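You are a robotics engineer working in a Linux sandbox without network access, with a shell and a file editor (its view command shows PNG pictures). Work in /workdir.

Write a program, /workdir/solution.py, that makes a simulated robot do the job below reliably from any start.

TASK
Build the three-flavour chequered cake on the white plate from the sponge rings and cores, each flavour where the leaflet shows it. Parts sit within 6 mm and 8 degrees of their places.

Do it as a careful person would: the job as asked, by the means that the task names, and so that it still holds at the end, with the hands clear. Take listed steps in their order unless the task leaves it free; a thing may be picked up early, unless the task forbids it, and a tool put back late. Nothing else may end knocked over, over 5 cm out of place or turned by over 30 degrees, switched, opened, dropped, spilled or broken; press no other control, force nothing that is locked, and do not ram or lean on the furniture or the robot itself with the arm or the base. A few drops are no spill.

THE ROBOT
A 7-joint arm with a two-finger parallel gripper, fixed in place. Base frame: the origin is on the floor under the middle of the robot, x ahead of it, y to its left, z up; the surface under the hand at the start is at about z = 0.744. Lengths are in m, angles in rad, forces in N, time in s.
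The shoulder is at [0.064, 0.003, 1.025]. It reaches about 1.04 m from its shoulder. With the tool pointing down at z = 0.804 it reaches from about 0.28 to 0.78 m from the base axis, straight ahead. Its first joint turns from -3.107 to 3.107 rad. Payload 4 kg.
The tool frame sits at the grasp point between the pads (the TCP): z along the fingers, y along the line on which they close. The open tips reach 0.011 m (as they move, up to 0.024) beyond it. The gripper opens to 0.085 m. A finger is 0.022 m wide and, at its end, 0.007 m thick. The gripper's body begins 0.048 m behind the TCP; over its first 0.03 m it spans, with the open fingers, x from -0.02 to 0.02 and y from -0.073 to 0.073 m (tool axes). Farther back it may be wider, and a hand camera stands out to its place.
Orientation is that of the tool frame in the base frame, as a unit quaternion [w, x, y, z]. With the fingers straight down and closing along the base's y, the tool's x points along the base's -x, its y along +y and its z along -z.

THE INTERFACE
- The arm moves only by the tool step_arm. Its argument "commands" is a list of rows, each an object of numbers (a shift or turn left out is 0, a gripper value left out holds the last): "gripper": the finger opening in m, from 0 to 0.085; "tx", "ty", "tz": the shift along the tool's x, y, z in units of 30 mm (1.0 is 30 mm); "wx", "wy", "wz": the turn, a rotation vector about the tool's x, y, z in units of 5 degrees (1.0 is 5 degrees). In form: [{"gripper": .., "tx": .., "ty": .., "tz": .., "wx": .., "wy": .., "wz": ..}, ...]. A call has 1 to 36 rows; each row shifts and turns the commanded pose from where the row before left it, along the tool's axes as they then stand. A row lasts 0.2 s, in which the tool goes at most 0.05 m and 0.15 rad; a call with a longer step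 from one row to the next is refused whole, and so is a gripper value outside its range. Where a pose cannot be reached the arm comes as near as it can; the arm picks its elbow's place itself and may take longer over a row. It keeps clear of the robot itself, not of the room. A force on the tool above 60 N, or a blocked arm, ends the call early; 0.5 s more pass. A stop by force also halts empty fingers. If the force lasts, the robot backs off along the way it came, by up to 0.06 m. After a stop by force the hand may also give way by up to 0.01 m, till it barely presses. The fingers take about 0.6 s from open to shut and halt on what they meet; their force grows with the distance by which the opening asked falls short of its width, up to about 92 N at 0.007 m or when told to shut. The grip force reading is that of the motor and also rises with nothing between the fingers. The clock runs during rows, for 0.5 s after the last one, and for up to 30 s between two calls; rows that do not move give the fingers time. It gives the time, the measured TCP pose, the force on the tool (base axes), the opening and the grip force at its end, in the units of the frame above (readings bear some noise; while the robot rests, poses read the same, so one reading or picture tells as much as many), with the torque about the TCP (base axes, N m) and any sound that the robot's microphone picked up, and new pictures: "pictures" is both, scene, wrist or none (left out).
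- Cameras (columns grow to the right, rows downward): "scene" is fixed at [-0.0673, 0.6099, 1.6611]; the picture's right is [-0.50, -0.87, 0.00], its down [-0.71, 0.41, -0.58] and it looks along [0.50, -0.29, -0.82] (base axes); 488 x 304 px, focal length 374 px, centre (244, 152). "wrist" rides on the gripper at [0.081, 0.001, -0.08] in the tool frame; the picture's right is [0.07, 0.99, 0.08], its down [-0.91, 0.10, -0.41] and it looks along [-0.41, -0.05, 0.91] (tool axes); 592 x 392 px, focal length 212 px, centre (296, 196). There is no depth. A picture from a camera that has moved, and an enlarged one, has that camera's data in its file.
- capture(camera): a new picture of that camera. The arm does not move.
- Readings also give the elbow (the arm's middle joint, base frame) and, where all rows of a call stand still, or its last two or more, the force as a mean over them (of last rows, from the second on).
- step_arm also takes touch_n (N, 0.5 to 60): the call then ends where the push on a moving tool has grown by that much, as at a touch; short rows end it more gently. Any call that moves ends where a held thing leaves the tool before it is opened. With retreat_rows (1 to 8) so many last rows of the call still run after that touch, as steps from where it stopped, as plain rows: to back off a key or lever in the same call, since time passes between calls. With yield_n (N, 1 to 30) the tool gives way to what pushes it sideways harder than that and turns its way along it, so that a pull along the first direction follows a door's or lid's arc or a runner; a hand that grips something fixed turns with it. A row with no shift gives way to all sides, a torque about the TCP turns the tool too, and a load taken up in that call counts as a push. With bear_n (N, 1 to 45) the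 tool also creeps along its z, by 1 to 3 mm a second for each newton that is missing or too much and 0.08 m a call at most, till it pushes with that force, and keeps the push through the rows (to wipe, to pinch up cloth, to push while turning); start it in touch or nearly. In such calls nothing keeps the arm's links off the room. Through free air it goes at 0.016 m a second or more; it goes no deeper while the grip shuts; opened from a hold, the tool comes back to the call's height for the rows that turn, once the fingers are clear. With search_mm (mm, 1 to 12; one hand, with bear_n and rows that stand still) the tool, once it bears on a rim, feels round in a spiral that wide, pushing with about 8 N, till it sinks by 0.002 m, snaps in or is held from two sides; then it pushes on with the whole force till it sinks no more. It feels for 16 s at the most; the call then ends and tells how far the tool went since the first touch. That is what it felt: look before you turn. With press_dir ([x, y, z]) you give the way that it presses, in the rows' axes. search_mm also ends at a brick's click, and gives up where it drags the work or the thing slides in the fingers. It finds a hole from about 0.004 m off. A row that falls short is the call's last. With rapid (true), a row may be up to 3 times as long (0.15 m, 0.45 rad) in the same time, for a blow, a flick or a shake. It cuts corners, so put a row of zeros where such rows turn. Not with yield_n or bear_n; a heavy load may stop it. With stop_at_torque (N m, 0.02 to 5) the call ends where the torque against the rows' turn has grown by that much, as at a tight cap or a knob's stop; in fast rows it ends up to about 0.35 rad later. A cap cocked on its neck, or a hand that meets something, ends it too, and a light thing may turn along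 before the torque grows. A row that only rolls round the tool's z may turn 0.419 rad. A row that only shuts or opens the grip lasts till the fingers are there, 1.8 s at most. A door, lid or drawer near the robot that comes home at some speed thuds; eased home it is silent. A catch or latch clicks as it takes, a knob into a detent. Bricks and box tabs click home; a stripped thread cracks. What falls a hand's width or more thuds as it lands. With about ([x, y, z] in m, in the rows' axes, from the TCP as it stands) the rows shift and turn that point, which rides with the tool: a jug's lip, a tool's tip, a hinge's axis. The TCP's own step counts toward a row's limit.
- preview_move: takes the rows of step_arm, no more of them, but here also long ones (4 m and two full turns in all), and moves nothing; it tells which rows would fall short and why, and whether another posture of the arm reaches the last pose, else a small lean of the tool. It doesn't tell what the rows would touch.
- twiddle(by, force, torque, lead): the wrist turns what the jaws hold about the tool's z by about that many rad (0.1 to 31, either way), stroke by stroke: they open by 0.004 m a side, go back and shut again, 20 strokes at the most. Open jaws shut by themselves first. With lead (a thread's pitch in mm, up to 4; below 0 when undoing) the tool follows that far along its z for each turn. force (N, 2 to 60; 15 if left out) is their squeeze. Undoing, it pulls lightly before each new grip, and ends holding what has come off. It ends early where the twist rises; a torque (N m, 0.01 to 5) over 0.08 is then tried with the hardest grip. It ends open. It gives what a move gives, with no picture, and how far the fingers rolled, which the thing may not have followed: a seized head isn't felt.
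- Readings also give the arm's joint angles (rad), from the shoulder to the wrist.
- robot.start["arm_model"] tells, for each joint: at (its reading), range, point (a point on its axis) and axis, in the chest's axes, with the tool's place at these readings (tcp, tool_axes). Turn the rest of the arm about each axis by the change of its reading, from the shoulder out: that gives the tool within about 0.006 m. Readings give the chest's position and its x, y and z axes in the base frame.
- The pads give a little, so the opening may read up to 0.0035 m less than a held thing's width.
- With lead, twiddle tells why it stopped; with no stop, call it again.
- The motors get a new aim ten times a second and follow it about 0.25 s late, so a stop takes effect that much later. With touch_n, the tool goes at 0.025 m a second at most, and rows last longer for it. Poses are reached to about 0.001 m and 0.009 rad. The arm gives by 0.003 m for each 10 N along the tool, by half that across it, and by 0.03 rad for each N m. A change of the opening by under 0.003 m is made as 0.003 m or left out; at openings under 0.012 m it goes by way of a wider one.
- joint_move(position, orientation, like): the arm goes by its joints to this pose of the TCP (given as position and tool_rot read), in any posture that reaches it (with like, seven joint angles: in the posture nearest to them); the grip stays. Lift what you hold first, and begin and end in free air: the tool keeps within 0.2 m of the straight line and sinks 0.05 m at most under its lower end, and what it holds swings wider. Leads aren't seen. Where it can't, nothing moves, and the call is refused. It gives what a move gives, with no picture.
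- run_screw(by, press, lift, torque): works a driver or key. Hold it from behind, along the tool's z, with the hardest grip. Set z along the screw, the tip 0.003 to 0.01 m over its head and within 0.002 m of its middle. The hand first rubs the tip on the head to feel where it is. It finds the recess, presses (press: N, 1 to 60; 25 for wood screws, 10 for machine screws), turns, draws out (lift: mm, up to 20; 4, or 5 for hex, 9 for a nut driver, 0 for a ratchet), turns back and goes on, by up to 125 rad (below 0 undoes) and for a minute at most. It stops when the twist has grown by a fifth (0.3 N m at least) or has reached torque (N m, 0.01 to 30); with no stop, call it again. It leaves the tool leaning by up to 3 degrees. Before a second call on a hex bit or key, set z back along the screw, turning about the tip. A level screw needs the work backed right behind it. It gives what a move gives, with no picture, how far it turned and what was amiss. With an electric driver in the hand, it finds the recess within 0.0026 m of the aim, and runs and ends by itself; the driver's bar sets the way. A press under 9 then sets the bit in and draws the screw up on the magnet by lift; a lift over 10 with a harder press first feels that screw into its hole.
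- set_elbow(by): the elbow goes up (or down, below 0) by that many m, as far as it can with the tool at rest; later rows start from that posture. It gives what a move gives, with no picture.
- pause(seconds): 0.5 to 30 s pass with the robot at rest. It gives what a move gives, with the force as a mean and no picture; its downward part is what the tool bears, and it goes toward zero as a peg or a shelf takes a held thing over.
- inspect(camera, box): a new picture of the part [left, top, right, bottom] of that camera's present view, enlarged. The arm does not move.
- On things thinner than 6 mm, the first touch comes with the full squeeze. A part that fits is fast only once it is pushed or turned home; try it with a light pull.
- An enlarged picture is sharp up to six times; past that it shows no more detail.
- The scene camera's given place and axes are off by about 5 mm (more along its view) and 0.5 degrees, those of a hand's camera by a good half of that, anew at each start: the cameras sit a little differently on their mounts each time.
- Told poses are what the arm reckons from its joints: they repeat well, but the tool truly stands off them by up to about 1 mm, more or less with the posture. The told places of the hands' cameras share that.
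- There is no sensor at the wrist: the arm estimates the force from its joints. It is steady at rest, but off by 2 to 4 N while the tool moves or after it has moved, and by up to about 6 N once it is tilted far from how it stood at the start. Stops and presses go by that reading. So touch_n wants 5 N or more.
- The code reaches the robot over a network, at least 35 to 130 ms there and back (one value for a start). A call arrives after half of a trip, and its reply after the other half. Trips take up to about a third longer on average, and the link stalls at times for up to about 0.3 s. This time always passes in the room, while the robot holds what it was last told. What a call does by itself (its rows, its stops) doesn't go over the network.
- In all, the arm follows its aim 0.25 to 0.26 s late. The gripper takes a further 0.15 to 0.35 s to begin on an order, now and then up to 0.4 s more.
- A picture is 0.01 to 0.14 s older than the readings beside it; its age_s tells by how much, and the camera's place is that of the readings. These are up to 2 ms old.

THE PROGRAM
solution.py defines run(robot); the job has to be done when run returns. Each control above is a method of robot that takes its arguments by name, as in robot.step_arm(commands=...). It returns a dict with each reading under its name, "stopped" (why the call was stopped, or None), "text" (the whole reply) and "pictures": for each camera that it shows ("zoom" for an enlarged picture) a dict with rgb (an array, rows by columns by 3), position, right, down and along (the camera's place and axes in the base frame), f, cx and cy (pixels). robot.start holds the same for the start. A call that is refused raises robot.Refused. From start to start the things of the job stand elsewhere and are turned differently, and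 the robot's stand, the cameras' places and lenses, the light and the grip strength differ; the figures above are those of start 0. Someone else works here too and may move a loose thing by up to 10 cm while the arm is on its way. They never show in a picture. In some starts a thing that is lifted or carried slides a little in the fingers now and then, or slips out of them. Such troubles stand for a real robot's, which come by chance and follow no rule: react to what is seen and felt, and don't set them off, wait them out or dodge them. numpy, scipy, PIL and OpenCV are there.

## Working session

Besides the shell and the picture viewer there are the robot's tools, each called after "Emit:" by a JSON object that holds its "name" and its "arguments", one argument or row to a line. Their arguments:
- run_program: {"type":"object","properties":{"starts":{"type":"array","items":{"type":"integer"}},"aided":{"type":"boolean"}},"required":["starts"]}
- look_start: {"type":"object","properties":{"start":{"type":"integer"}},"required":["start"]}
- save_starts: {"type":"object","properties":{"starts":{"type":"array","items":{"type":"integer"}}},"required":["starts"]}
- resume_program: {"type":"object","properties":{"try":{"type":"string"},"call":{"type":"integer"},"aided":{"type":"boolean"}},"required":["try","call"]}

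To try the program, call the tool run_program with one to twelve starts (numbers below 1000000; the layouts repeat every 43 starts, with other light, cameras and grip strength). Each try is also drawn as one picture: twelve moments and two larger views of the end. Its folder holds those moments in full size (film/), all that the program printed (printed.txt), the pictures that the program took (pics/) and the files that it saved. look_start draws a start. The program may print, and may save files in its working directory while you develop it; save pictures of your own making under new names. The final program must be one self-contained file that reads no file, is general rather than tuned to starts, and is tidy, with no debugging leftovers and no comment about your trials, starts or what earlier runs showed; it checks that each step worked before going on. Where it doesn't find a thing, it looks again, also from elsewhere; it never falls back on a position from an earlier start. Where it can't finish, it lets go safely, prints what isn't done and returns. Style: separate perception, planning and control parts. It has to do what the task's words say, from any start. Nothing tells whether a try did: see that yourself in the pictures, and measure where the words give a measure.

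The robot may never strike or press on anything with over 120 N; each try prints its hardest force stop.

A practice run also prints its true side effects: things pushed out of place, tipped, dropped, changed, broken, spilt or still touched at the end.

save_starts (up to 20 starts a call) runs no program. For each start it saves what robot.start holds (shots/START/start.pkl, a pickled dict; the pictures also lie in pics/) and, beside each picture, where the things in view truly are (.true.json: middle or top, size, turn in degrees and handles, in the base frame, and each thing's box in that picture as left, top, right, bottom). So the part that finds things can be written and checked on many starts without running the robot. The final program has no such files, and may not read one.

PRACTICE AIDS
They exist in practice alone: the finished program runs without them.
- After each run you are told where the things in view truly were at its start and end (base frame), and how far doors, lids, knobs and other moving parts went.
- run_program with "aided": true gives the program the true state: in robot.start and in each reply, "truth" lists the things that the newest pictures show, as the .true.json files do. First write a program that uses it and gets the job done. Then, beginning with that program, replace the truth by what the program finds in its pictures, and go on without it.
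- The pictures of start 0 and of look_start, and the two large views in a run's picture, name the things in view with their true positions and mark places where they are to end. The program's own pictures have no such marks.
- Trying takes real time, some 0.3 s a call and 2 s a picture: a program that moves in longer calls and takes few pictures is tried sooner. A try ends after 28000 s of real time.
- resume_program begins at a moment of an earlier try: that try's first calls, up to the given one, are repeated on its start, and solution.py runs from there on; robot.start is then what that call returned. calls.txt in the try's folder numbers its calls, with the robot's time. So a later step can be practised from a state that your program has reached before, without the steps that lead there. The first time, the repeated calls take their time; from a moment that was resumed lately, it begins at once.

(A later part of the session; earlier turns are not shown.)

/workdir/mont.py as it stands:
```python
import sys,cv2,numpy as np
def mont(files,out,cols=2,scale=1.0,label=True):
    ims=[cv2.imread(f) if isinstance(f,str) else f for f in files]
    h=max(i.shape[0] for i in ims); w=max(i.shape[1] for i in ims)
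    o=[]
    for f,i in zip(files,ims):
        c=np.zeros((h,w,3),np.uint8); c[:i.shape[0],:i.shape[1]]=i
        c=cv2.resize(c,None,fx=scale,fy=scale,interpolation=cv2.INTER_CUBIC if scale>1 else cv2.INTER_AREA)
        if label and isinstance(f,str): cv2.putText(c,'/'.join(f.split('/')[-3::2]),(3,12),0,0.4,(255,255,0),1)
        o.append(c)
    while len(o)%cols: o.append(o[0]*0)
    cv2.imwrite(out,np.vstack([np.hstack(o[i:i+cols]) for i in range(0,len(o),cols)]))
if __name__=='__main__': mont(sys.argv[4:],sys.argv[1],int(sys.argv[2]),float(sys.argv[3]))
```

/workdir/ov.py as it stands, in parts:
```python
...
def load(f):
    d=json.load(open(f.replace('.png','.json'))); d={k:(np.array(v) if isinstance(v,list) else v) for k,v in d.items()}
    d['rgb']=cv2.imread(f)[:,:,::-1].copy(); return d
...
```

Emit:
{"name": "run_program", "arguments": {
  "starts": [0,1,3,5,7,11,12,14,16,17,22,27],
  "aided": true
}}

```text
start 0: the program ran to its end; ended at 75 s after 51 calls; force stops 0; side effects: none; picture: runs/010_start0/film.png
truly, at the start (base frame, m): cake plate middle [0.555, 0.298, 0.768], turned -67.0 degrees; large cocoa sponge ring middle [0.512, 0.462, 0.773], turned -126.0 degrees; small lemon sponge ring middle [0.35, 0.498, 0.773], turned -166.0 degrees; cherry sponge core middle [0.338, 0.286, 0.773], turned -62.0 degrees; large lemon sponge ring middle [0.574, 0.104, 0.773], turned 72.0 degrees; small cherry sponge ring middle [0.512, -0.043, 0.773], turned 98.0 degrees; cocoa sponge core middle [0.413, 0.338, 0.773], turned 136.0 degrees; large cherry sponge ring middle [0.414, 0.655, 0.773], turned 39.0 degrees; small cocoa sponge ring middle [0.396, -0.021, 0.773], turned -170.0 degrees; lemon sponge core middle [0.683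, -0.001, 0.773], turned 122.0 degrees; olive work board middle [0.479, 0.286, 0.752], turned -80.0 degrees
truly, at the end (base frame, m): cake plate middle [0.555, 0.298, 0.768], turned -67.0 degrees; large cocoa sponge ring middle [0.512, 0.462, 0.773], turned -126.0 degrees; small lemon sponge ring middle [0.35, 0.498, 0.773], turned -166.0 degrees; cherry sponge core middle [0.338, 0.286, 0.773], turned -62.0 degrees; small cherry sponge ring middle [0.512, -0.043, 0.773], turned 98.0 degrees; cocoa sponge core middle [0.413, 0.338, 0.773], turned 136.0 degrees; large cherry sponge ring middle [0.414, 0.655, 0.773], turned 39.0 degrees; lemon sponge core middle [0.683, -0.001, 0.773], turned 122.0 degrees; olive work board middle [0.479, 0.286, 0.752], turned -80.0 degrees
4, 0.421, 1.22, -0.286] []
move [0.35  0.498 0.833] err [ 0.  -0.8 -0.1] rot [ 0.17 -0.3  -0.31] None [0.5, -0.5, 0.5] 0.004 0.1 [0.77, 0.904, -0.541, 1.285, 0.471, 1.084, -0.314] []
move [0.394 0.655 0.903] err [ 0.3 -0.3 -0.7] rot [ 0.09 -0.01 -0.02] None [0.4, -1.3, 1.0] 0.0852 0.2 [1.004, 1.152, -0.508, 0.445, 0.476, 1.456, -0.117] []
move [0.414 0.655 0.833] err [ 0.2 -0.5  0.1] rot [ 0.04 -0.23  0.  ] None [0.0, -0.6, 0.0] 0.0564 0.3 [0.974, 1.227, -0.487, 0.499, 0.476, 1.333, -0.129] []

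start 1: the program ran to its end; ended at 79 s after 51 calls; force stops 0; side effects: none; picture: runs/010_start1/film.png
truly, at the start (base frame, m): cake plate middle [0.634, 0.063, 0.763], turned -109.0 degrees; large cocoa sponge ring middle [0.618, -0.162, 0.769], turned -33.0 degrees; small cherry sponge ring middle [0.476, 0.244, 0.769], turned -158.0 degrees; lemon sponge core middle [0.66, -0.33, 0.769], turned -140.0 degrees; large cherry sponge ring middle [0.672, 0.324, 0.769], turned 51.0 degrees; small lemon sponge ring middle [0.469, -0.203, 0.769], turned 67.0 degrees; cocoa sponge core middle [0.497, 0.086, 0.769], turned 42.0 degrees; large lemon sponge ring middle [0.519, 0.441, 0.769], turned 39.0 degrees; small cocoa sponge ring middle [0.475, -0.068, 0.769], turned 113.0 degrees; cherry sponge core middle [0.461, 0.138, 0.769], turned -77.0 degrees
truly, at the end (base frame, m): cake plate middle [0.634, 0.063, 0.763], turned -109.0 degrees; large cocoa sponge ring middle [0.618, -0.162, 0.769], turned -33.0 degrees; small cherry sponge ring middle [0.476, 0.244, 0.769], turned -158.0 degrees; lemon sponge core middle [0.66, -0.33, 0.769], turned -140.0 degrees; large cherry sponge ring middle [0.672, 0.324, 0.769], turned 51.0 degrees; small lemon sponge ring middle [0.469, -0.203, 0.769], turned 67.0 degrees; cocoa sponge core middle [0.497, 0.086, 0.769], turned 42.0 degrees; large lemon sponge ring middle [0.519, 0.441, 0.769], turned 39.0 degrees; small cocoa sponge ring middle [0.475, -0.068, 0.769], turned 113.0 degrees; cherry sponge core middle [0.461, 0.138, 0.769], turned -77.0 degrees; olive work board middle [0.582, 0.057, 0.747], turned -94.0 degrees
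2, -0.202, 1.497, 0.077] []
move [0.672 0.324 0.829] err [0.6 0.3 0.7] rot [ 0.08  0.14 -0.12] None [-0.9, 1.6, -0.6] 0.0559 0.0 [0.543, 1.147, 0.225, 0.616, -0.209, 1.389, 0.077] []
move [0.499 0.441 0.899] err [-0.1  1.1 -0.6] rot [-0.6   0.25  0.1 ] None [-0.6, 1.5, -1.3] 0.0847 0.0 [0.878, 0.867, 0.204, 0.998, -0.152, 1.286, 0.082] []
move [0.519 0.441 0.829] err [-0.2 -0.2 -0.3] rot [ 0.04 -0.11 -0.2 ] None [-0.4, 0.5, -1.4] 0.0559 0.0 [0.841, 0.974, 0.187, 1.007, -0.168, 1.178, 0.098] []

start 3: the program ran to its end; ended at 77 s after 51 calls; force stops 0; side effects: none; picture: runs/010_start3/film.png
truly, at the start (base frame, m): cake plate middle [0.615, -0.075, 0.76], turned -111.0 degrees; large cherry sponge ring middle [0.54, 0.286, 0.765], turned 45.0 degrees; small lemon sponge ring middle [0.345, -0.357, 0.765], turned 27.0 degrees; cocoa sponge core middle [0.489, 0.028, 0.765], turned 9.0 degrees; large lemon sponge ring middle [0.688, 0.097, 0.765], turned -61.0 degrees; small cocoa sponge ring middle [0.525, 0.144, 0.765], turned -149.0 degrees; cherry sponge core middle [0.349, -0.162, 0.756], turned -123.0 degrees; large cocoa sponge ring middle [0.571, -0.246, 0.765], turned -134.0 degrees; small cherry sponge ring middle [0.456, -0.2, 0.765], turned 81.0 degrees; lemon sponge core middle [0.492, -0.381, 0.765], turned -170.0 degrees
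truly, at the end (base frame, m): cake plate middle [0.615, -0.075, 0.76], turned -111.0 degrees; large cherry sponge ring middle [0.54, 0.286, 0.765], turned 45.0 degrees; small lemon sponge ring middle [0.345, -0.357, 0.765], turned 27.0 degrees; cocoa sponge core middle [0.489, 0.028, 0.765], turned 9.0 degrees; large lemon sponge ring middle [0.688, 0.097, 0.765], turned -61.0 degrees; small cocoa sponge ring middle [0.525, 0.144, 0.765], turned -149.0 degrees; cherry sponge core middle [0.349, -0.162, 0.756], turned -123.0 degrees; large cocoa sponge ring middle [0.571, -0.246, 0.765], turned -134.0 degrees; small cherry sponge ring middle [0.456, -0.2, 0.765], turned 81.0 degrees; lemon sponge core middle [0.492, -0.381, 0.765], turned -170.0 degrees; olive work board middle [0.56, -0.042, 0.744], turned -107.0 degrees
44, 0.367, 1.004, -0.314] []
move [0.525 0.144 0.825] err [-0.3  0.4 -0.1] rot [0.23 0.03 0.07] None [-1.7, 1.2, 0.3] 0.0048 0.1 [-0.016, 0.738, -0.504, 1.662, 0.442, 0.855, -0.372] []
move [0.52  0.286 0.895] err [ 0.2 -0.1 -0.2] rot [-0.09  0.33  0.18] None [-1.0, 0.8, 1.3] 0.0852 0.1 [0.244, 0.754, -0.571, 1.372, 0.422, 1.133, -0.316] []
move [0.54  0.286 0.825] err [-0.3 -0.8 -0.5] rot [-0.05 -0.25 -0.06] None [-2.6, 1.0, 1.2] 0.0564 0.0 [0.25, 0.883, -0.545, 1.368, 0.487, 1.03, -0.347] []

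start 5: the program ran to its end; ended at 78 s after 51 calls; force stops 0; side effects: none; picture: runs/010_start5/film.png
truly, at the start (base frame, m): cake plate middle [0.637, -0.088, 0.758], turned -97.0 degrees; large cherry sponge ring middle [0.509, 0.278, 0.759], turned -154.0 degrees; small lemon sponge ring middle [0.508, -0.294, 0.763], turned 36.0 degrees; cocoa sponge core middle [0.447, -0.044, 0.756], turned -145.0 degrees; large lemon sponge ring middle [0.714, 0.081, 0.763], turned 171.0 degrees; small cocoa sponge ring middle [0.527, -0.463, 0.757], turned -22.0 degrees; cherry sponge core middle [0.482, -0.162, 0.763], turned 55.0 degrees; large cocoa sponge ring middle [0.672, -0.273, 0.763], turned 179.0 degrees; small cherry sponge ring middle [0.53, 0.08, 0.763], turned -102.0 degrees; lemon sponge core middle [0.445, -0.372, 0.763], turned -54.0 degrees
truly, at the end (base frame, m): cake plate middle [0.637, -0.088, 0.758], turned -97.0 degrees; large cherry sponge ring middle [0.509, 0.278, 0.759], turned -154.0 degrees; small lemon sponge ring middle [0.508, -0.294, 0.763], turned 36.0 degrees; cocoa sponge core middle [0.447, -0.044, 0.756], turned -145.0 degrees; large lemon sponge ring middle [0.714, 0.081, 0.763], turned 171.0 degrees; small cocoa sponge ring middle [0.527, -0.463, 0.757], turned -22.0 degrees; cherry sponge core middle [0.482, -0.162, 0.763], turned 55.0 degrees; large cocoa sponge ring middle [0.672, -0.273, 0.763], turned 179.0 degrees; small cherry sponge ring middle [0.53, 0.08, 0.763], turned -102.0 degrees; lemon sponge core middle [0.445, -0.372, 0.763], turned -54.0 degrees; olive work board middle [0.602, -0.081, 0.742], turned -95.0 degrees
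83, 0.264, 1.347, -0.129] []
move [0.714 0.081 0.823] err [0.4 0.  0. ] rot [0.33 0.25 0.18] None [0.2, -0.9, -0.8] 0.0559 0.1 [0.012, 1.061, -0.297, 0.867, 0.267, 1.241, -0.129] []
move [0.489 0.278 0.889] err [-0.6 -0.9  0.3] rot [-0.19 -0.17 -0.05] None [0.5, 0.4, -1.0] 0.0852 0.1 [0.295, 0.677, -0.469, 1.499, 0.337, 1.049, -0.271] []
move [0.509 0.278 0.819] err [ 0.3  0.6 -0.2] rot [-0.22 -0.06 -0.28] None [-0.7, 1.4, -1.1] 0.0559 0.0 [0.314, 0.805, -0.415, 1.504, 0.379, 0.915, -0.291] []

start 7: the program ran to its end; ended at 79 s after 51 calls; force stops 0; side effects: none; picture: runs/010_start7/film.png
truly, at the start (base frame, m): cake plate middle [0.681, 0.077, 0.771], turned -98.0 degrees; large lemon sponge ring middle [0.697, 0.395, 0.776], turned 81.0 degrees; small cocoa sponge ring middle [0.588, 0.225, 0.776], turned 8.0 degrees; cherry sponge core middle [0.474, 0.026, 0.768], turned 49.0 degrees; large cocoa sponge ring middle [0.661, -0.123, 0.776], turned 170.0 degrees; small cherry sponge ring middle [0.501, -0.26, 0.776], turned -48.0 degrees; lemon sponge core middle [0.68, -0.338, 0.759], turned -73.0 degrees; large cherry sponge ring middle [0.74, 0.246, 0.776], turned -148.0 degrees; small lemon sponge ring middle [0.512, -0.102, 0.776], turned 138.0 degrees; cocoa sponge core middle [0.531, 0.139, 0.776], turned -67.0 degrees
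truly, at the end (base frame, m): cake plate middle [0.681, 0.077, 0.771], turned -98.0 degrees; large lemon sponge ring middle [0.697, 0.395, 0.776], turned 81.0 degrees; small cocoa sponge ring middle [0.588, 0.225, 0.776], turned 8.0 degrees; cherry sponge core middle [0.474, 0.026, 0.768], turned 49.0 degrees; large cocoa sponge ring middle [0.661, -0.123, 0.776], turned 170.0 degrees; small cherry sponge ring middle [0.501, -0.26, 0.776], turned -48.0 degrees; lemon sponge core middle [0.68, -0.338, 0.759], turned -73.0 degrees; large cherry sponge ring middle [0.74, 0.246, 0.776], turned -148.0 degrees; small lemon sponge ring middle [0.512, -0.102, 0.776], turned 138.0 degrees; cocoa sponge core middle [0.531, 0.139, 0.776], turned -67.0 degrees; olive work board middle [0.644, 0.058, 0.755], turned -98.0 degrees
408, 0.04, 1.571, -0.002] []
move [0.74  0.246 0.836] err [-0.1  0.4 -0.9] rot [ 0.12 -0.02 -0.05] None [0.6, 1.7, -0.5] 0.056 0.1 [0.337, 1.187, -0.04, 0.51, 0.037, 1.377, -0.009] []
move [0.677 0.395 0.906] err [ 1.4 -1.3 -0.6] rot [0.02 0.02 0.26] None [-1.4, -2.1, -0.7] 0.0853 0.1 [0.552, 1.107, -0.065, 0.471, 0.058, 1.426, -0.016] []
move [0.697 0.395 0.836] err [-0.7  0.2  0.4] rot [ 0.08  0.13 -0.19] None [-1.8, -0.3, -1.1] 0.056 0.2 [0.541, 1.206, -0.059, 0.469, 0.058, 1.326, -0.01] []

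start 11: the program ran to its end; ended at 79 s after 51 calls; force stops 0; side effects: none; picture: runs/010_start11/film.png
truly, at the start (base frame, m): cake plate middle [0.708, -0.19, 0.766], turned -112.0 degrees; large cherry sponge ring middle [0.666, 0.197, 0.771], turned -57.0 degrees; small lemon sponge ring middle [0.484, -0.334, 0.77], turned -77.0 degrees; cocoa sponge core middle [0.548, -0.083, 0.771], turned -113.0 degrees; large lemon sponge ring middle [0.687, -0.361, 0.771], turned -79.0 degrees; small cocoa sponge ring middle [0.561, -0.538, 0.768], turned 93.0 degrees; cherry sponge core middle [0.529, -0.196, 0.771], turned 130.0 degrees; large cocoa sponge ring middle [0.783, 0.008, 0.771], turned 128.0 degrees; small cherry sponge ring middle [0.609, 0.021, 0.771], turned 86.0 degrees; lemon sponge core middle [0.682, -0.509, 0.771], turned 76.0 degrees; olive work board middle [0.675, -0.174, 0.75], turned -102.0 degrees
truly, at the end (base frame, m): cake plate middle [0.708, -0.19, 0.766], turned -112.0 degrees; large cherry sponge ring middle [0.666, 0.197, 0.771], turned -57.0 degrees; small lemon sponge ring middle [0.484, -0.334, 0.77], turned -77.0 degrees; cocoa sponge core middle [0.548, -0.083, 0.771], turned -113.0 degrees; large lemon sponge ring middle [0.687, -0.361, 0.771], turned -79.0 degrees; small cocoa sponge ring middle [0.561, -0.538, 0.768], turned 93.0 degrees; cherry sponge core middle [0.529, -0.196, 0.771], turned 130.0 degrees; large cocoa sponge ring middle [0.783, 0.008, 0.771], turned 128.0 degrees; small cherry sponge ring middle [0.609, 0.021, 0.771], turned 86.0 degrees; olive work board middle [0.675, -0.174, 0.75], turned -102.0 degrees
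1.426, 0.058, 1.066, -0.044] []
move [0.609 0.021 0.831] err [-0.7 -0.5 -0.1] rot [0.34 0.01 0.36] None [0.2, 2.1, -1.0] 0.0041 0.1 [-0.01, 0.778, -0.072, 1.422, 0.052, 0.944, -0.04] []
move [0.646 0.197 0.901] err [-0.2  0.   0. ] rot [ 0.06 -0.34 -0.17] None [0.4, 0.1, -1.1] 0.0852 0.1 [0.269, 0.864, -0.127, 0.997, 0.101, 1.292, -0.052] []
move [0.666 0.197 0.831] err [0.1 0.  0.1] rot [ 0.04 -0.23 -0.29] None [1.1, 0.7, -1.1] 0.0564 0.0 [0.265, 0.979, -0.115, 0.988, 0.105, 1.183, -0.051] []

start 12: the program ran to its end; ended at 77 s after 51 calls; force stops 0; side effects: none; picture: runs/010_start12/film.png
truly, at the start (base frame, m): cake plate middle [0.57, 0.101, 0.761], turned -83.0 degrees; large cocoa sponge ring middle [0.589, -0.065, 0.767], turned -148.0 degrees; small lemon sponge ring middle [0.382, 0.283, 0.767], turned -45.0 degrees; cherry sponge core middle [0.621, -0.221, 0.767], turned -100.0 degrees; large lemon sponge ring middle [0.552, 0.272, 0.767], turned 69.0 degrees; small cherry sponge ring middle [0.368, -0.04, 0.767], turned 39.0 degrees; cocoa sponge core middle [0.394, 0.126, 0.767], turned 91.0 degrees; large cherry sponge ring middle [0.415, 0.482, 0.763], turned 95.0 degrees; small cocoa sponge ring middle [0.422, -0.28, 0.76], turned 22.0 degrees; lemon sponge core middle [0.523, -0.225, 0.767], turned 152.0 degrees; olive work board middle [0.511, 0.105, 0.746], turned -91.0 degrees
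truly, at the end (base frame, m): cake plate middle [0.57, 0.101, 0.761], turned -83.0 degrees; large cocoa sponge ring middle [0.589, -0.065, 0.767], turned -148.0 degrees; small lemon sponge ring middle [0.382, 0.283, 0.767], turned -45.0 degrees; cherry sponge core middle [0.621, -0.221, 0.767], turned -100.0 degrees; large lemon sponge ring middle [0.552, 0.272, 0.767], turned 69.0 degrees; cocoa sponge core middle [0.394, 0.126, 0.767], turned 91.0 degrees; large cherry sponge ring middle [0.415, 0.482, 0.763], turned 95.0 degrees; small cocoa sponge ring middle [0.422, -0.28, 0.76], turned 22.0 degrees; lemon sponge core middle [0.523, -0.225, 0.767], turned 152.0 degrees; olive work board middle [0.511, 0.105, 0.746], turned -91.0 degrees
1, 0.23, 0.895, -0.223] []
move [0.382 0.283 0.827] err [-0.1  0.5  0.3] rot [0.11 0.04 0.09] None [-0.3, -2.9, -0.3] 0.0032 0.1 [0.485, 0.604, -0.337, 1.868, 0.288, 0.717, -0.265] []
move [0.395 0.482 0.893] err [ 0.1 -1.1 -0.4] rot [-0.05 -0.15  0.28] None [1.0, -2.5, 1.1] 0.0853 0.0 [0.766, 0.824, -0.407, 1.171, 0.314, 1.208, -0.206] []
move [0.415 0.482 0.823] err [-0.1  1.   0.8] rot [-0.51 -0.   -0.48] None [0.7, -1.8, 0.9] 0.0565 0.1 [0.763, 0.927, -0.37, 1.192, 0.342, 1.082, -0.215] []

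start 14: the program ran to its end; ended at 81 s after 51 calls; force stops 0; side effects: none; picture: runs/010_start14/film.png
truly, at the start (base frame, m): cake plate middle [0.685, 0.132, 0.77], turned -84.0 degrees; large lemon sponge ring middle [0.708, -0.082, 0.776], turned 165.0 degrees; small cherry sponge ring middle [0.517, 0.253, 0.776], turned -41.0 degrees; cocoa sponge core middle [0.542, -0.072, 0.776], turned -82.0 degrees; large cherry sponge ring middle [0.601, 0.492, 0.776], turned 142.0 degrees; small cocoa sponge ring middle [0.814, -0.225, 0.771], turned 99.0 degrees; lemon sponge core middle [0.552, 0.173, 0.776], turned 117.0 degrees; large cocoa sponge ring middle [0.706, 0.324, 0.776], turned -91.0 degrees; small lemon sponge ring middle [0.504, -0.165, 0.776], turned 71.0 degrees; cherry sponge core middle [0.709, -0.21, 0.776], turned 154.0 degrees; olive work board middle [0.651, 0.119, 0.754], turned -90.0 degrees
truly, at the end (base frame, m): cake plate middle [0.685, 0.132, 0.77], turned -84.0 degrees; large lemon sponge ring middle [0.708, -0.082, 0.776], turned 165.0 degrees; small cherry sponge ring middle [0.517, 0.253, 0.776], turned -41.0 degrees; cocoa sponge core middle [0.542, -0.072, 0.776], turned -82.0 degrees; large cherry sponge ring middle [0.601, 0.492, 0.776], turned 142.0 degrees; small cocoa sponge ring middle [0.814, -0.225, 0.771], turned 99.0 degrees; lemon sponge core middle [0.552, 0.173, 0.776], turned 117.0 degrees; large cocoa sponge ring middle [0.706, 0.324, 0.776], turned -91.0 degrees; small lemon sponge ring middle [0.504, -0.165, 0.776], turned 71.0 degrees; cherry sponge core middle [0.709, -0.21, 0.776], turned 154.0 degrees; olive work board middle [0.651, 0.119, 0.754], turned -90.0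 degrees
47, 0.396, 0.408, 1.59, -0.087] []
move [0.706 0.324 0.836] err [ 0.1 -0.1  1. ] rot [-0.14  0.09  0.03] None [1.5, -1.0, 1.8] 0.0563 0.0 [0.374, 1.21, -0.429, 0.51, 0.412, 1.395, -0.117] []
move [0.581 0.492 0.906] err [ 1.8 -0.4 -0.9] rot [0.25 0.15 0.26] None [2.8, 0.6, 0.6] 0.0851 0.1 [0.654, 1.11, -0.45, 0.518, 0.408, 1.45, -0.119] []
move [0.601 0.492 0.836] err [-0.1 -0.1  0.9] rot [-0.11 -0.23  0.19] None [0.6, -0.4, 3.7] 0.0563 0.1 [0.663, 1.26, -0.466, 0.393, 0.452, 1.461, -0.101] []

start 16: the program ran to its end; ended at 73 s after 51 calls; force stops 0; side effects: none; picture: runs/010_start16/film.png
truly, at the start (base frame, m): cake plate middle [0.66, 0.181, 0.763], turned 1.0 degrees; large cherry sponge ring middle [0.644, 0.359, 0.769], turned 32.0 degrees; small lemon sponge ring middle [0.525, -0.004, 0.769], turned 153.0 degrees; cocoa sponge core middle [0.636, -0.137, 0.769], turned 35.0 degrees; large lemon sponge ring middle [0.449, 0.477, 0.769], turned 83.0 degrees; small cocoa sponge ring middle [0.46, 0.293, 0.769], turned -162.0 degrees; cherry sponge core middle [0.428, 0.114, 0.762], turned -6.0 degrees; large cocoa sponge ring middle [0.687, -0.001, 0.769], turned -167.0 degrees; small cherry sponge ring middle [0.477, -0.121, 0.769], turned -43.0 degrees; lemon sponge core middle [0.617, 0.506, 0.769], turned 179.0 degrees
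truly, at the end (base frame, m): cake plate middle [0.66, 0.181, 0.763], turned 1.0 degrees; large cherry sponge ring middle [0.644, 0.359, 0.769], turned 32.0 degrees; small lemon sponge ring middle [0.525, -0.004, 0.769], turned 153.0 degrees; cocoa sponge core middle [0.636, -0.137, 0.769], turned 35.0 degrees; large lemon sponge ring middle [0.449, 0.477, 0.769], turned 83.0 degrees; small cocoa sponge ring middle [0.46, 0.293, 0.769], turned -162.0 degrees; cherry sponge core middle [0.428, 0.114, 0.762], turned -6.0 degrees; large cocoa sponge ring middle [0.687, -0.001, 0.769], turned -167.0 degrees; small cherry sponge ring middle [0.477, -0.121, 0.769], turned -43.0 degrees; lemon sponge core middle [0.617, 0.506, 0.769], turned 179.0 degrees; olive work board middle [0.587, 0.18, 0.747], turned -85.0 degrees
.524, 1.311, -0.311] []
move [0.449 0.477 0.829] err [-0.5 -0.6 -0.7] rot [ 0.15 -0.05 -0.02] None [0.4, 0.1, -0.7] 0.0566 0.1 [0.623, 1.005, -0.609, 1.101, 0.545, 1.187, -0.319] []
move [0.597 0.506 0.899] err [ 0.   0.5 -0.5] rot [-0.1  -0.01  0.24] None [-0.4, -0.4, -1.6] 0.085 0.1 [0.661, 1.173, -0.552, 0.419, 0.524, 1.468, -0.126] []
move [0.617 0.506 0.829] err [-0.4 -0.3 -0.2] rot [ 0.37  0.   -0.26] None [1.0, 0.2, -0.4] 0.0566 0.2 [0.641, 1.265, -0.534, 0.431, 0.518, 1.361, -0.115] []

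start 17: the program ran to its end; ended at 76 s after 51 calls; force stops 0; side effects: none; picture: runs/010_start17/film.png
truly, at the start (base frame, m): cake plate middle [0.731, -0.082, 0.775], turned -87.0 degrees; large lemon sponge ring middle [0.805, 0.153, 0.78], turned -108.0 degrees; small cherry sponge ring middle [0.608, 0.087, 0.78], turned -60.0 degrees; cocoa sponge core middle [0.573, -0.068, 0.78], turned -122.0 degrees; large cherry sponge ring middle [0.72, -0.283, 0.78], turned -141.0 degrees; small cocoa sponge ring middle [0.546, -0.189, 0.78], turned -171.0 degrees; lemon sponge core middle [0.596, -0.01, 0.78], turned 79.0 degrees; large cocoa sponge ring middle [0.586, 0.248, 0.78], turned -88.0 degrees; small lemon sponge ring middle [0.482, -0.341, 0.78], turned 55.0 degrees; cherry sponge core middle [0.698, -0.444, 0.78], turned -175.0 degrees
truly, at the end (base frame, m): cake plate middle [0.731, -0.082, 0.775], turned -87.0 degrees; large lemon sponge ring middle [0.805, 0.153, 0.78], turned -108.0 degrees; small cherry sponge ring middle [0.608, 0.087, 0.78], turned -60.0 degrees; cocoa sponge core middle [0.573, -0.068, 0.78], turned -122.0 degrees; large cherry sponge ring middle [0.72, -0.283, 0.78], turned -141.0 degrees; small cocoa sponge ring middle [0.546, -0.189, 0.78], turned -171.0 degrees; lemon sponge core middle [0.596, -0.01, 0.78], turned 79.0 degrees; large cocoa sponge ring middle [0.586, 0.248, 0.78], turned -88.0 degrees; small lemon sponge ring middle [0.482, -0.341, 0.78], turned 55.0 degrees; cherry sponge core middle [0.698, -0.444, 0.78], turned -175.0 degrees; olive work board middle [0.676, -0.065, 0.759], turned -99.0 degrees
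 0.482, 0.089, 1.389, -0.024] []
move [0.805 0.153 0.84 ] err [ 0.2 -0.2  0.9] rot [ 0.05 -0.08 -0.26] None [0.4, 2.4, 2.0] 0.056 0.1 [0.183, 1.218, -0.089, 0.435, 0.087, 1.318, -0.014] []
move [0.566 0.248 0.91 ] err [0.8 0.9 0.9] rot [ 0.09  0.14 -0.02] None [1.6, 0.8, 2.3] 0.0853 0.2 [0.37, 0.721, -0.159, 1.258, 0.112, 1.171, -0.077] []
move [0.586 0.248 0.84 ] err [ 0.5 -0.3  0.6] rot [ 0.05 -0.22  0.06] None [-0.8, 0.8, 2.1] 0.0565 0.1 [0.363, 0.841, -0.141, 1.26, 0.119, 1.052, -0.079] []

start 22: the program ran to its end; ended at 82 s after 51 calls; force stops 0; side effects: none; picture: runs/010_start22/film.png
truly, at the start (base frame, m): cake plate middle [0.678, 0.135, 0.763], turned -73.0 degrees; large cocoa sponge ring middle [0.726, -0.036, 0.769], turned 123.0 degrees; small lemon sponge ring middle [0.546, -0.06, 0.769], turned 178.0 degrees; cherry sponge core middle [0.522, 0.102, 0.769], turned 74.0 degrees; large lemon sponge ring middle [0.71, 0.36, 0.769], turned -10.0 degrees; small cherry sponge ring middle [0.483, 0.313, 0.769], turned 111.0 degrees; cocoa sponge core middle [0.56, 0.36, 0.769], turned 63.0 degrees; large cherry sponge ring middle [0.505, 0.486, 0.768], turned -144.0 degrees; small cocoa sponge ring middle [0.604, -0.246, 0.769], turned -38.0 degrees; lemon sponge core middle [0.8, -0.204, 0.769], turned 53.0 degrees; olive work board middle [0.633, 0.118, 0.748], turned -85.0 degrees
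truly, at the end (base frame, m): cake plate middle [0.678, 0.135, 0.763], turned -73.0 degrees; large cocoa sponge ring middle [0.726, -0.036, 0.769], turned 123.0 degrees; small lemon sponge ring middle [0.546, -0.06, 0.769], turned 178.0 degrees; cherry sponge core middle [0.522, 0.102, 0.769], turned 74.0 degrees; large lemon sponge ring middle [0.71, 0.36, 0.769], turned -10.0 degrees; small cherry sponge ring middle [0.483, 0.313, 0.769], turned 111.0 degrees; cocoa sponge core middle [0.56, 0.36, 0.769], turned 63.0 degrees; large cherry sponge ring middle [0.505, 0.486, 0.768], turned -144.0 degrees; small cocoa sponge ring middle [0.604, -0.246, 0.769], turned -38.0 degrees; lemon sponge core middle [0.8, -0.204, 0.769], turned 53.0 degrees; olive work board middle [0.633, 0.118, 0.748], turned -85.0 degrees
3, 0.361, 1.265, -0.218] []
move [0.56  0.36  0.829] err [0.9 0.3 1.1] rot [ 0.    0.   -0.25] None [-1.6, 0.2, 0.9] 0.0559 0.1 [0.435, 0.967, -0.426, 1.096, 0.38, 1.15, -0.22] []
move [0.485 0.486 0.898] err [ 0.6 -0.3 -1. ] rot [-0.16 -0.2   0.31] None [-0.6, -0.6, -0.1] 0.0848 0.1 [0.693, 0.983, -0.456, 0.833, 0.382, 1.393, -0.183] []
move [0.505 0.486 0.828] err [-0.3  0.4  0.1] rot [-0.08  0.47  0.13] None [-0.7, -0.5, 1.8] 0.0559 0.1 [0.668, 1.075, -0.461, 0.867, 0.424, 1.267, -0.204] []

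start 27: the program ran to its end; ended at 80 s after 51 calls; force stops 0; side effects: none; picture: runs/010_start27/film.png
truly, at the start (base frame, m): cake plate middle [0.66, 0.054, 0.763], turned -103.0 degrees; large cocoa sponge ring middle [0.572, 0.418, 0.768], turned -135.0 degrees; small cherry sponge ring middle [0.612, -0.292, 0.768], turned -52.0 degrees; lemon sponge core middle [0.796, -0.278, 0.76], turned 16.0 degrees; large cherry sponge ring middle [0.69, -0.147, 0.768], turned 99.0 degrees; small lemon sponge ring middle [0.5, -0.127, 0.768], turned -12.0 degrees; cocoa sponge core middle [0.49, 0.003, 0.768], turned 130.0 degrees; large lemon sponge ring middle [0.67, 0.268, 0.768], turned 96.0 degrees; small cocoa sponge ring middle [0.525, 0.275, 0.768], turned 122.0 degrees; cherry sponge core middle [0.553, -0.22, 0.768], turned -38.0 degrees
truly, at the end (base frame, m): cake plate middle [0.66, 0.054, 0.763], turned -103.0 degrees; large cocoa sponge ring middle [0.572, 0.418, 0.768], turned -135.0 degrees; small cherry sponge ring middle [0.612, -0.292, 0.768], turned -52.0 degrees; lemon sponge core middle [0.796, -0.278, 0.76], turned 16.0 degrees; large cherry sponge ring middle [0.69, -0.147, 0.768], turned 99.0 degrees; small lemon sponge ring middle [0.5, -0.127, 0.768], turned -12.0 degrees; cocoa sponge core middle [0.49, 0.003, 0.768], turned 130.0 degrees; large lemon sponge ring middle [0.67, 0.268, 0.768], turned 96.0 degrees; small cocoa sponge ring middle [0.525, 0.275, 0.768], turned 122.0 degrees; cherry sponge core middle [0.553, -0.22, 0.768], turned -38.0 degrees; olive work board middle [0.609, 0.064, 0.748], turned -87.0 degrees
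0.093, 1.054, -0.072] []
move [0.525 0.275 0.828] err [ 0.   0.4 -0.6] rot [-0.08 -0.14  0.33] None [-0.7, -0.6, 0.0] 0.0049 0.1 [0.469, 0.771, -0.112, 1.454, 0.099, 0.923, -0.08] []
move [0.552 0.418 0.898] err [-0.5 -0.3  0.3] rot [ 0.44 -0.2  -0.14] None [-0.6, -0.6, 0.9] 0.0847 0.0 [0.646, 0.942, -0.147, 0.845, 0.113, 1.363, -0.051] []
move [0.572 0.418 0.828] err [ 0.8 -0.5  0.1] rot [-0.04  0.11 -0.29] None [-0.3, -1.5, -0.4] 0.0559 0.1 [0.634, 1.047, -0.133, 0.85, 0.12, 1.25, -0.051] []
```

```bash
cd /workdir; ls runs/010_start0; grep -h -E "reach|stopped" runs/010*/printed.txt | cut -c1-250 | head; head -3 runs/010_start0/printed.txt
```

```text
calls.txt
data.pkl
film
film.png
pics
printed.txt
solution.py
time: 8.1
position: [0.5202, 0.0499, 1.1496]
tool_rot: [0.001, 0.989, 0.0, 0.149]
```

```bash
cd /workdir; cat > ds.py <<'E'
import pickle,glob,numpy as np,cv2
from mont import mont
def data(pat='runs/010_start*'):
    return {int(d.split('start')[-1]):pickle.load(open(d+'/data.pkl','rb')) for d in sorted(glob.glob(pat),key=lambda d:int(d.split('start')[-1]))}
E
python3 - <<'E'
from ds import *
D=data()
mont([[e for e in d if e['tag']=='over'][0]['pic']['rgb'][:,:,::-1] for d in D.values()],'v/a.png',3,0.85)
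mont([[e for e in d if e['tag']=='survey'][0]['pic']['rgb'][:,:,::-1] for d in D.values()],'v/b.png',3,0.85)
mont([[e for e in d if e['tag']=='leaf' and e['cam']=='wrist'][0]['pic']['rgb'][:,:,::-1] for d in D.values()],'v/c.png',3,0.85)
E
```

```text
(no output)
```

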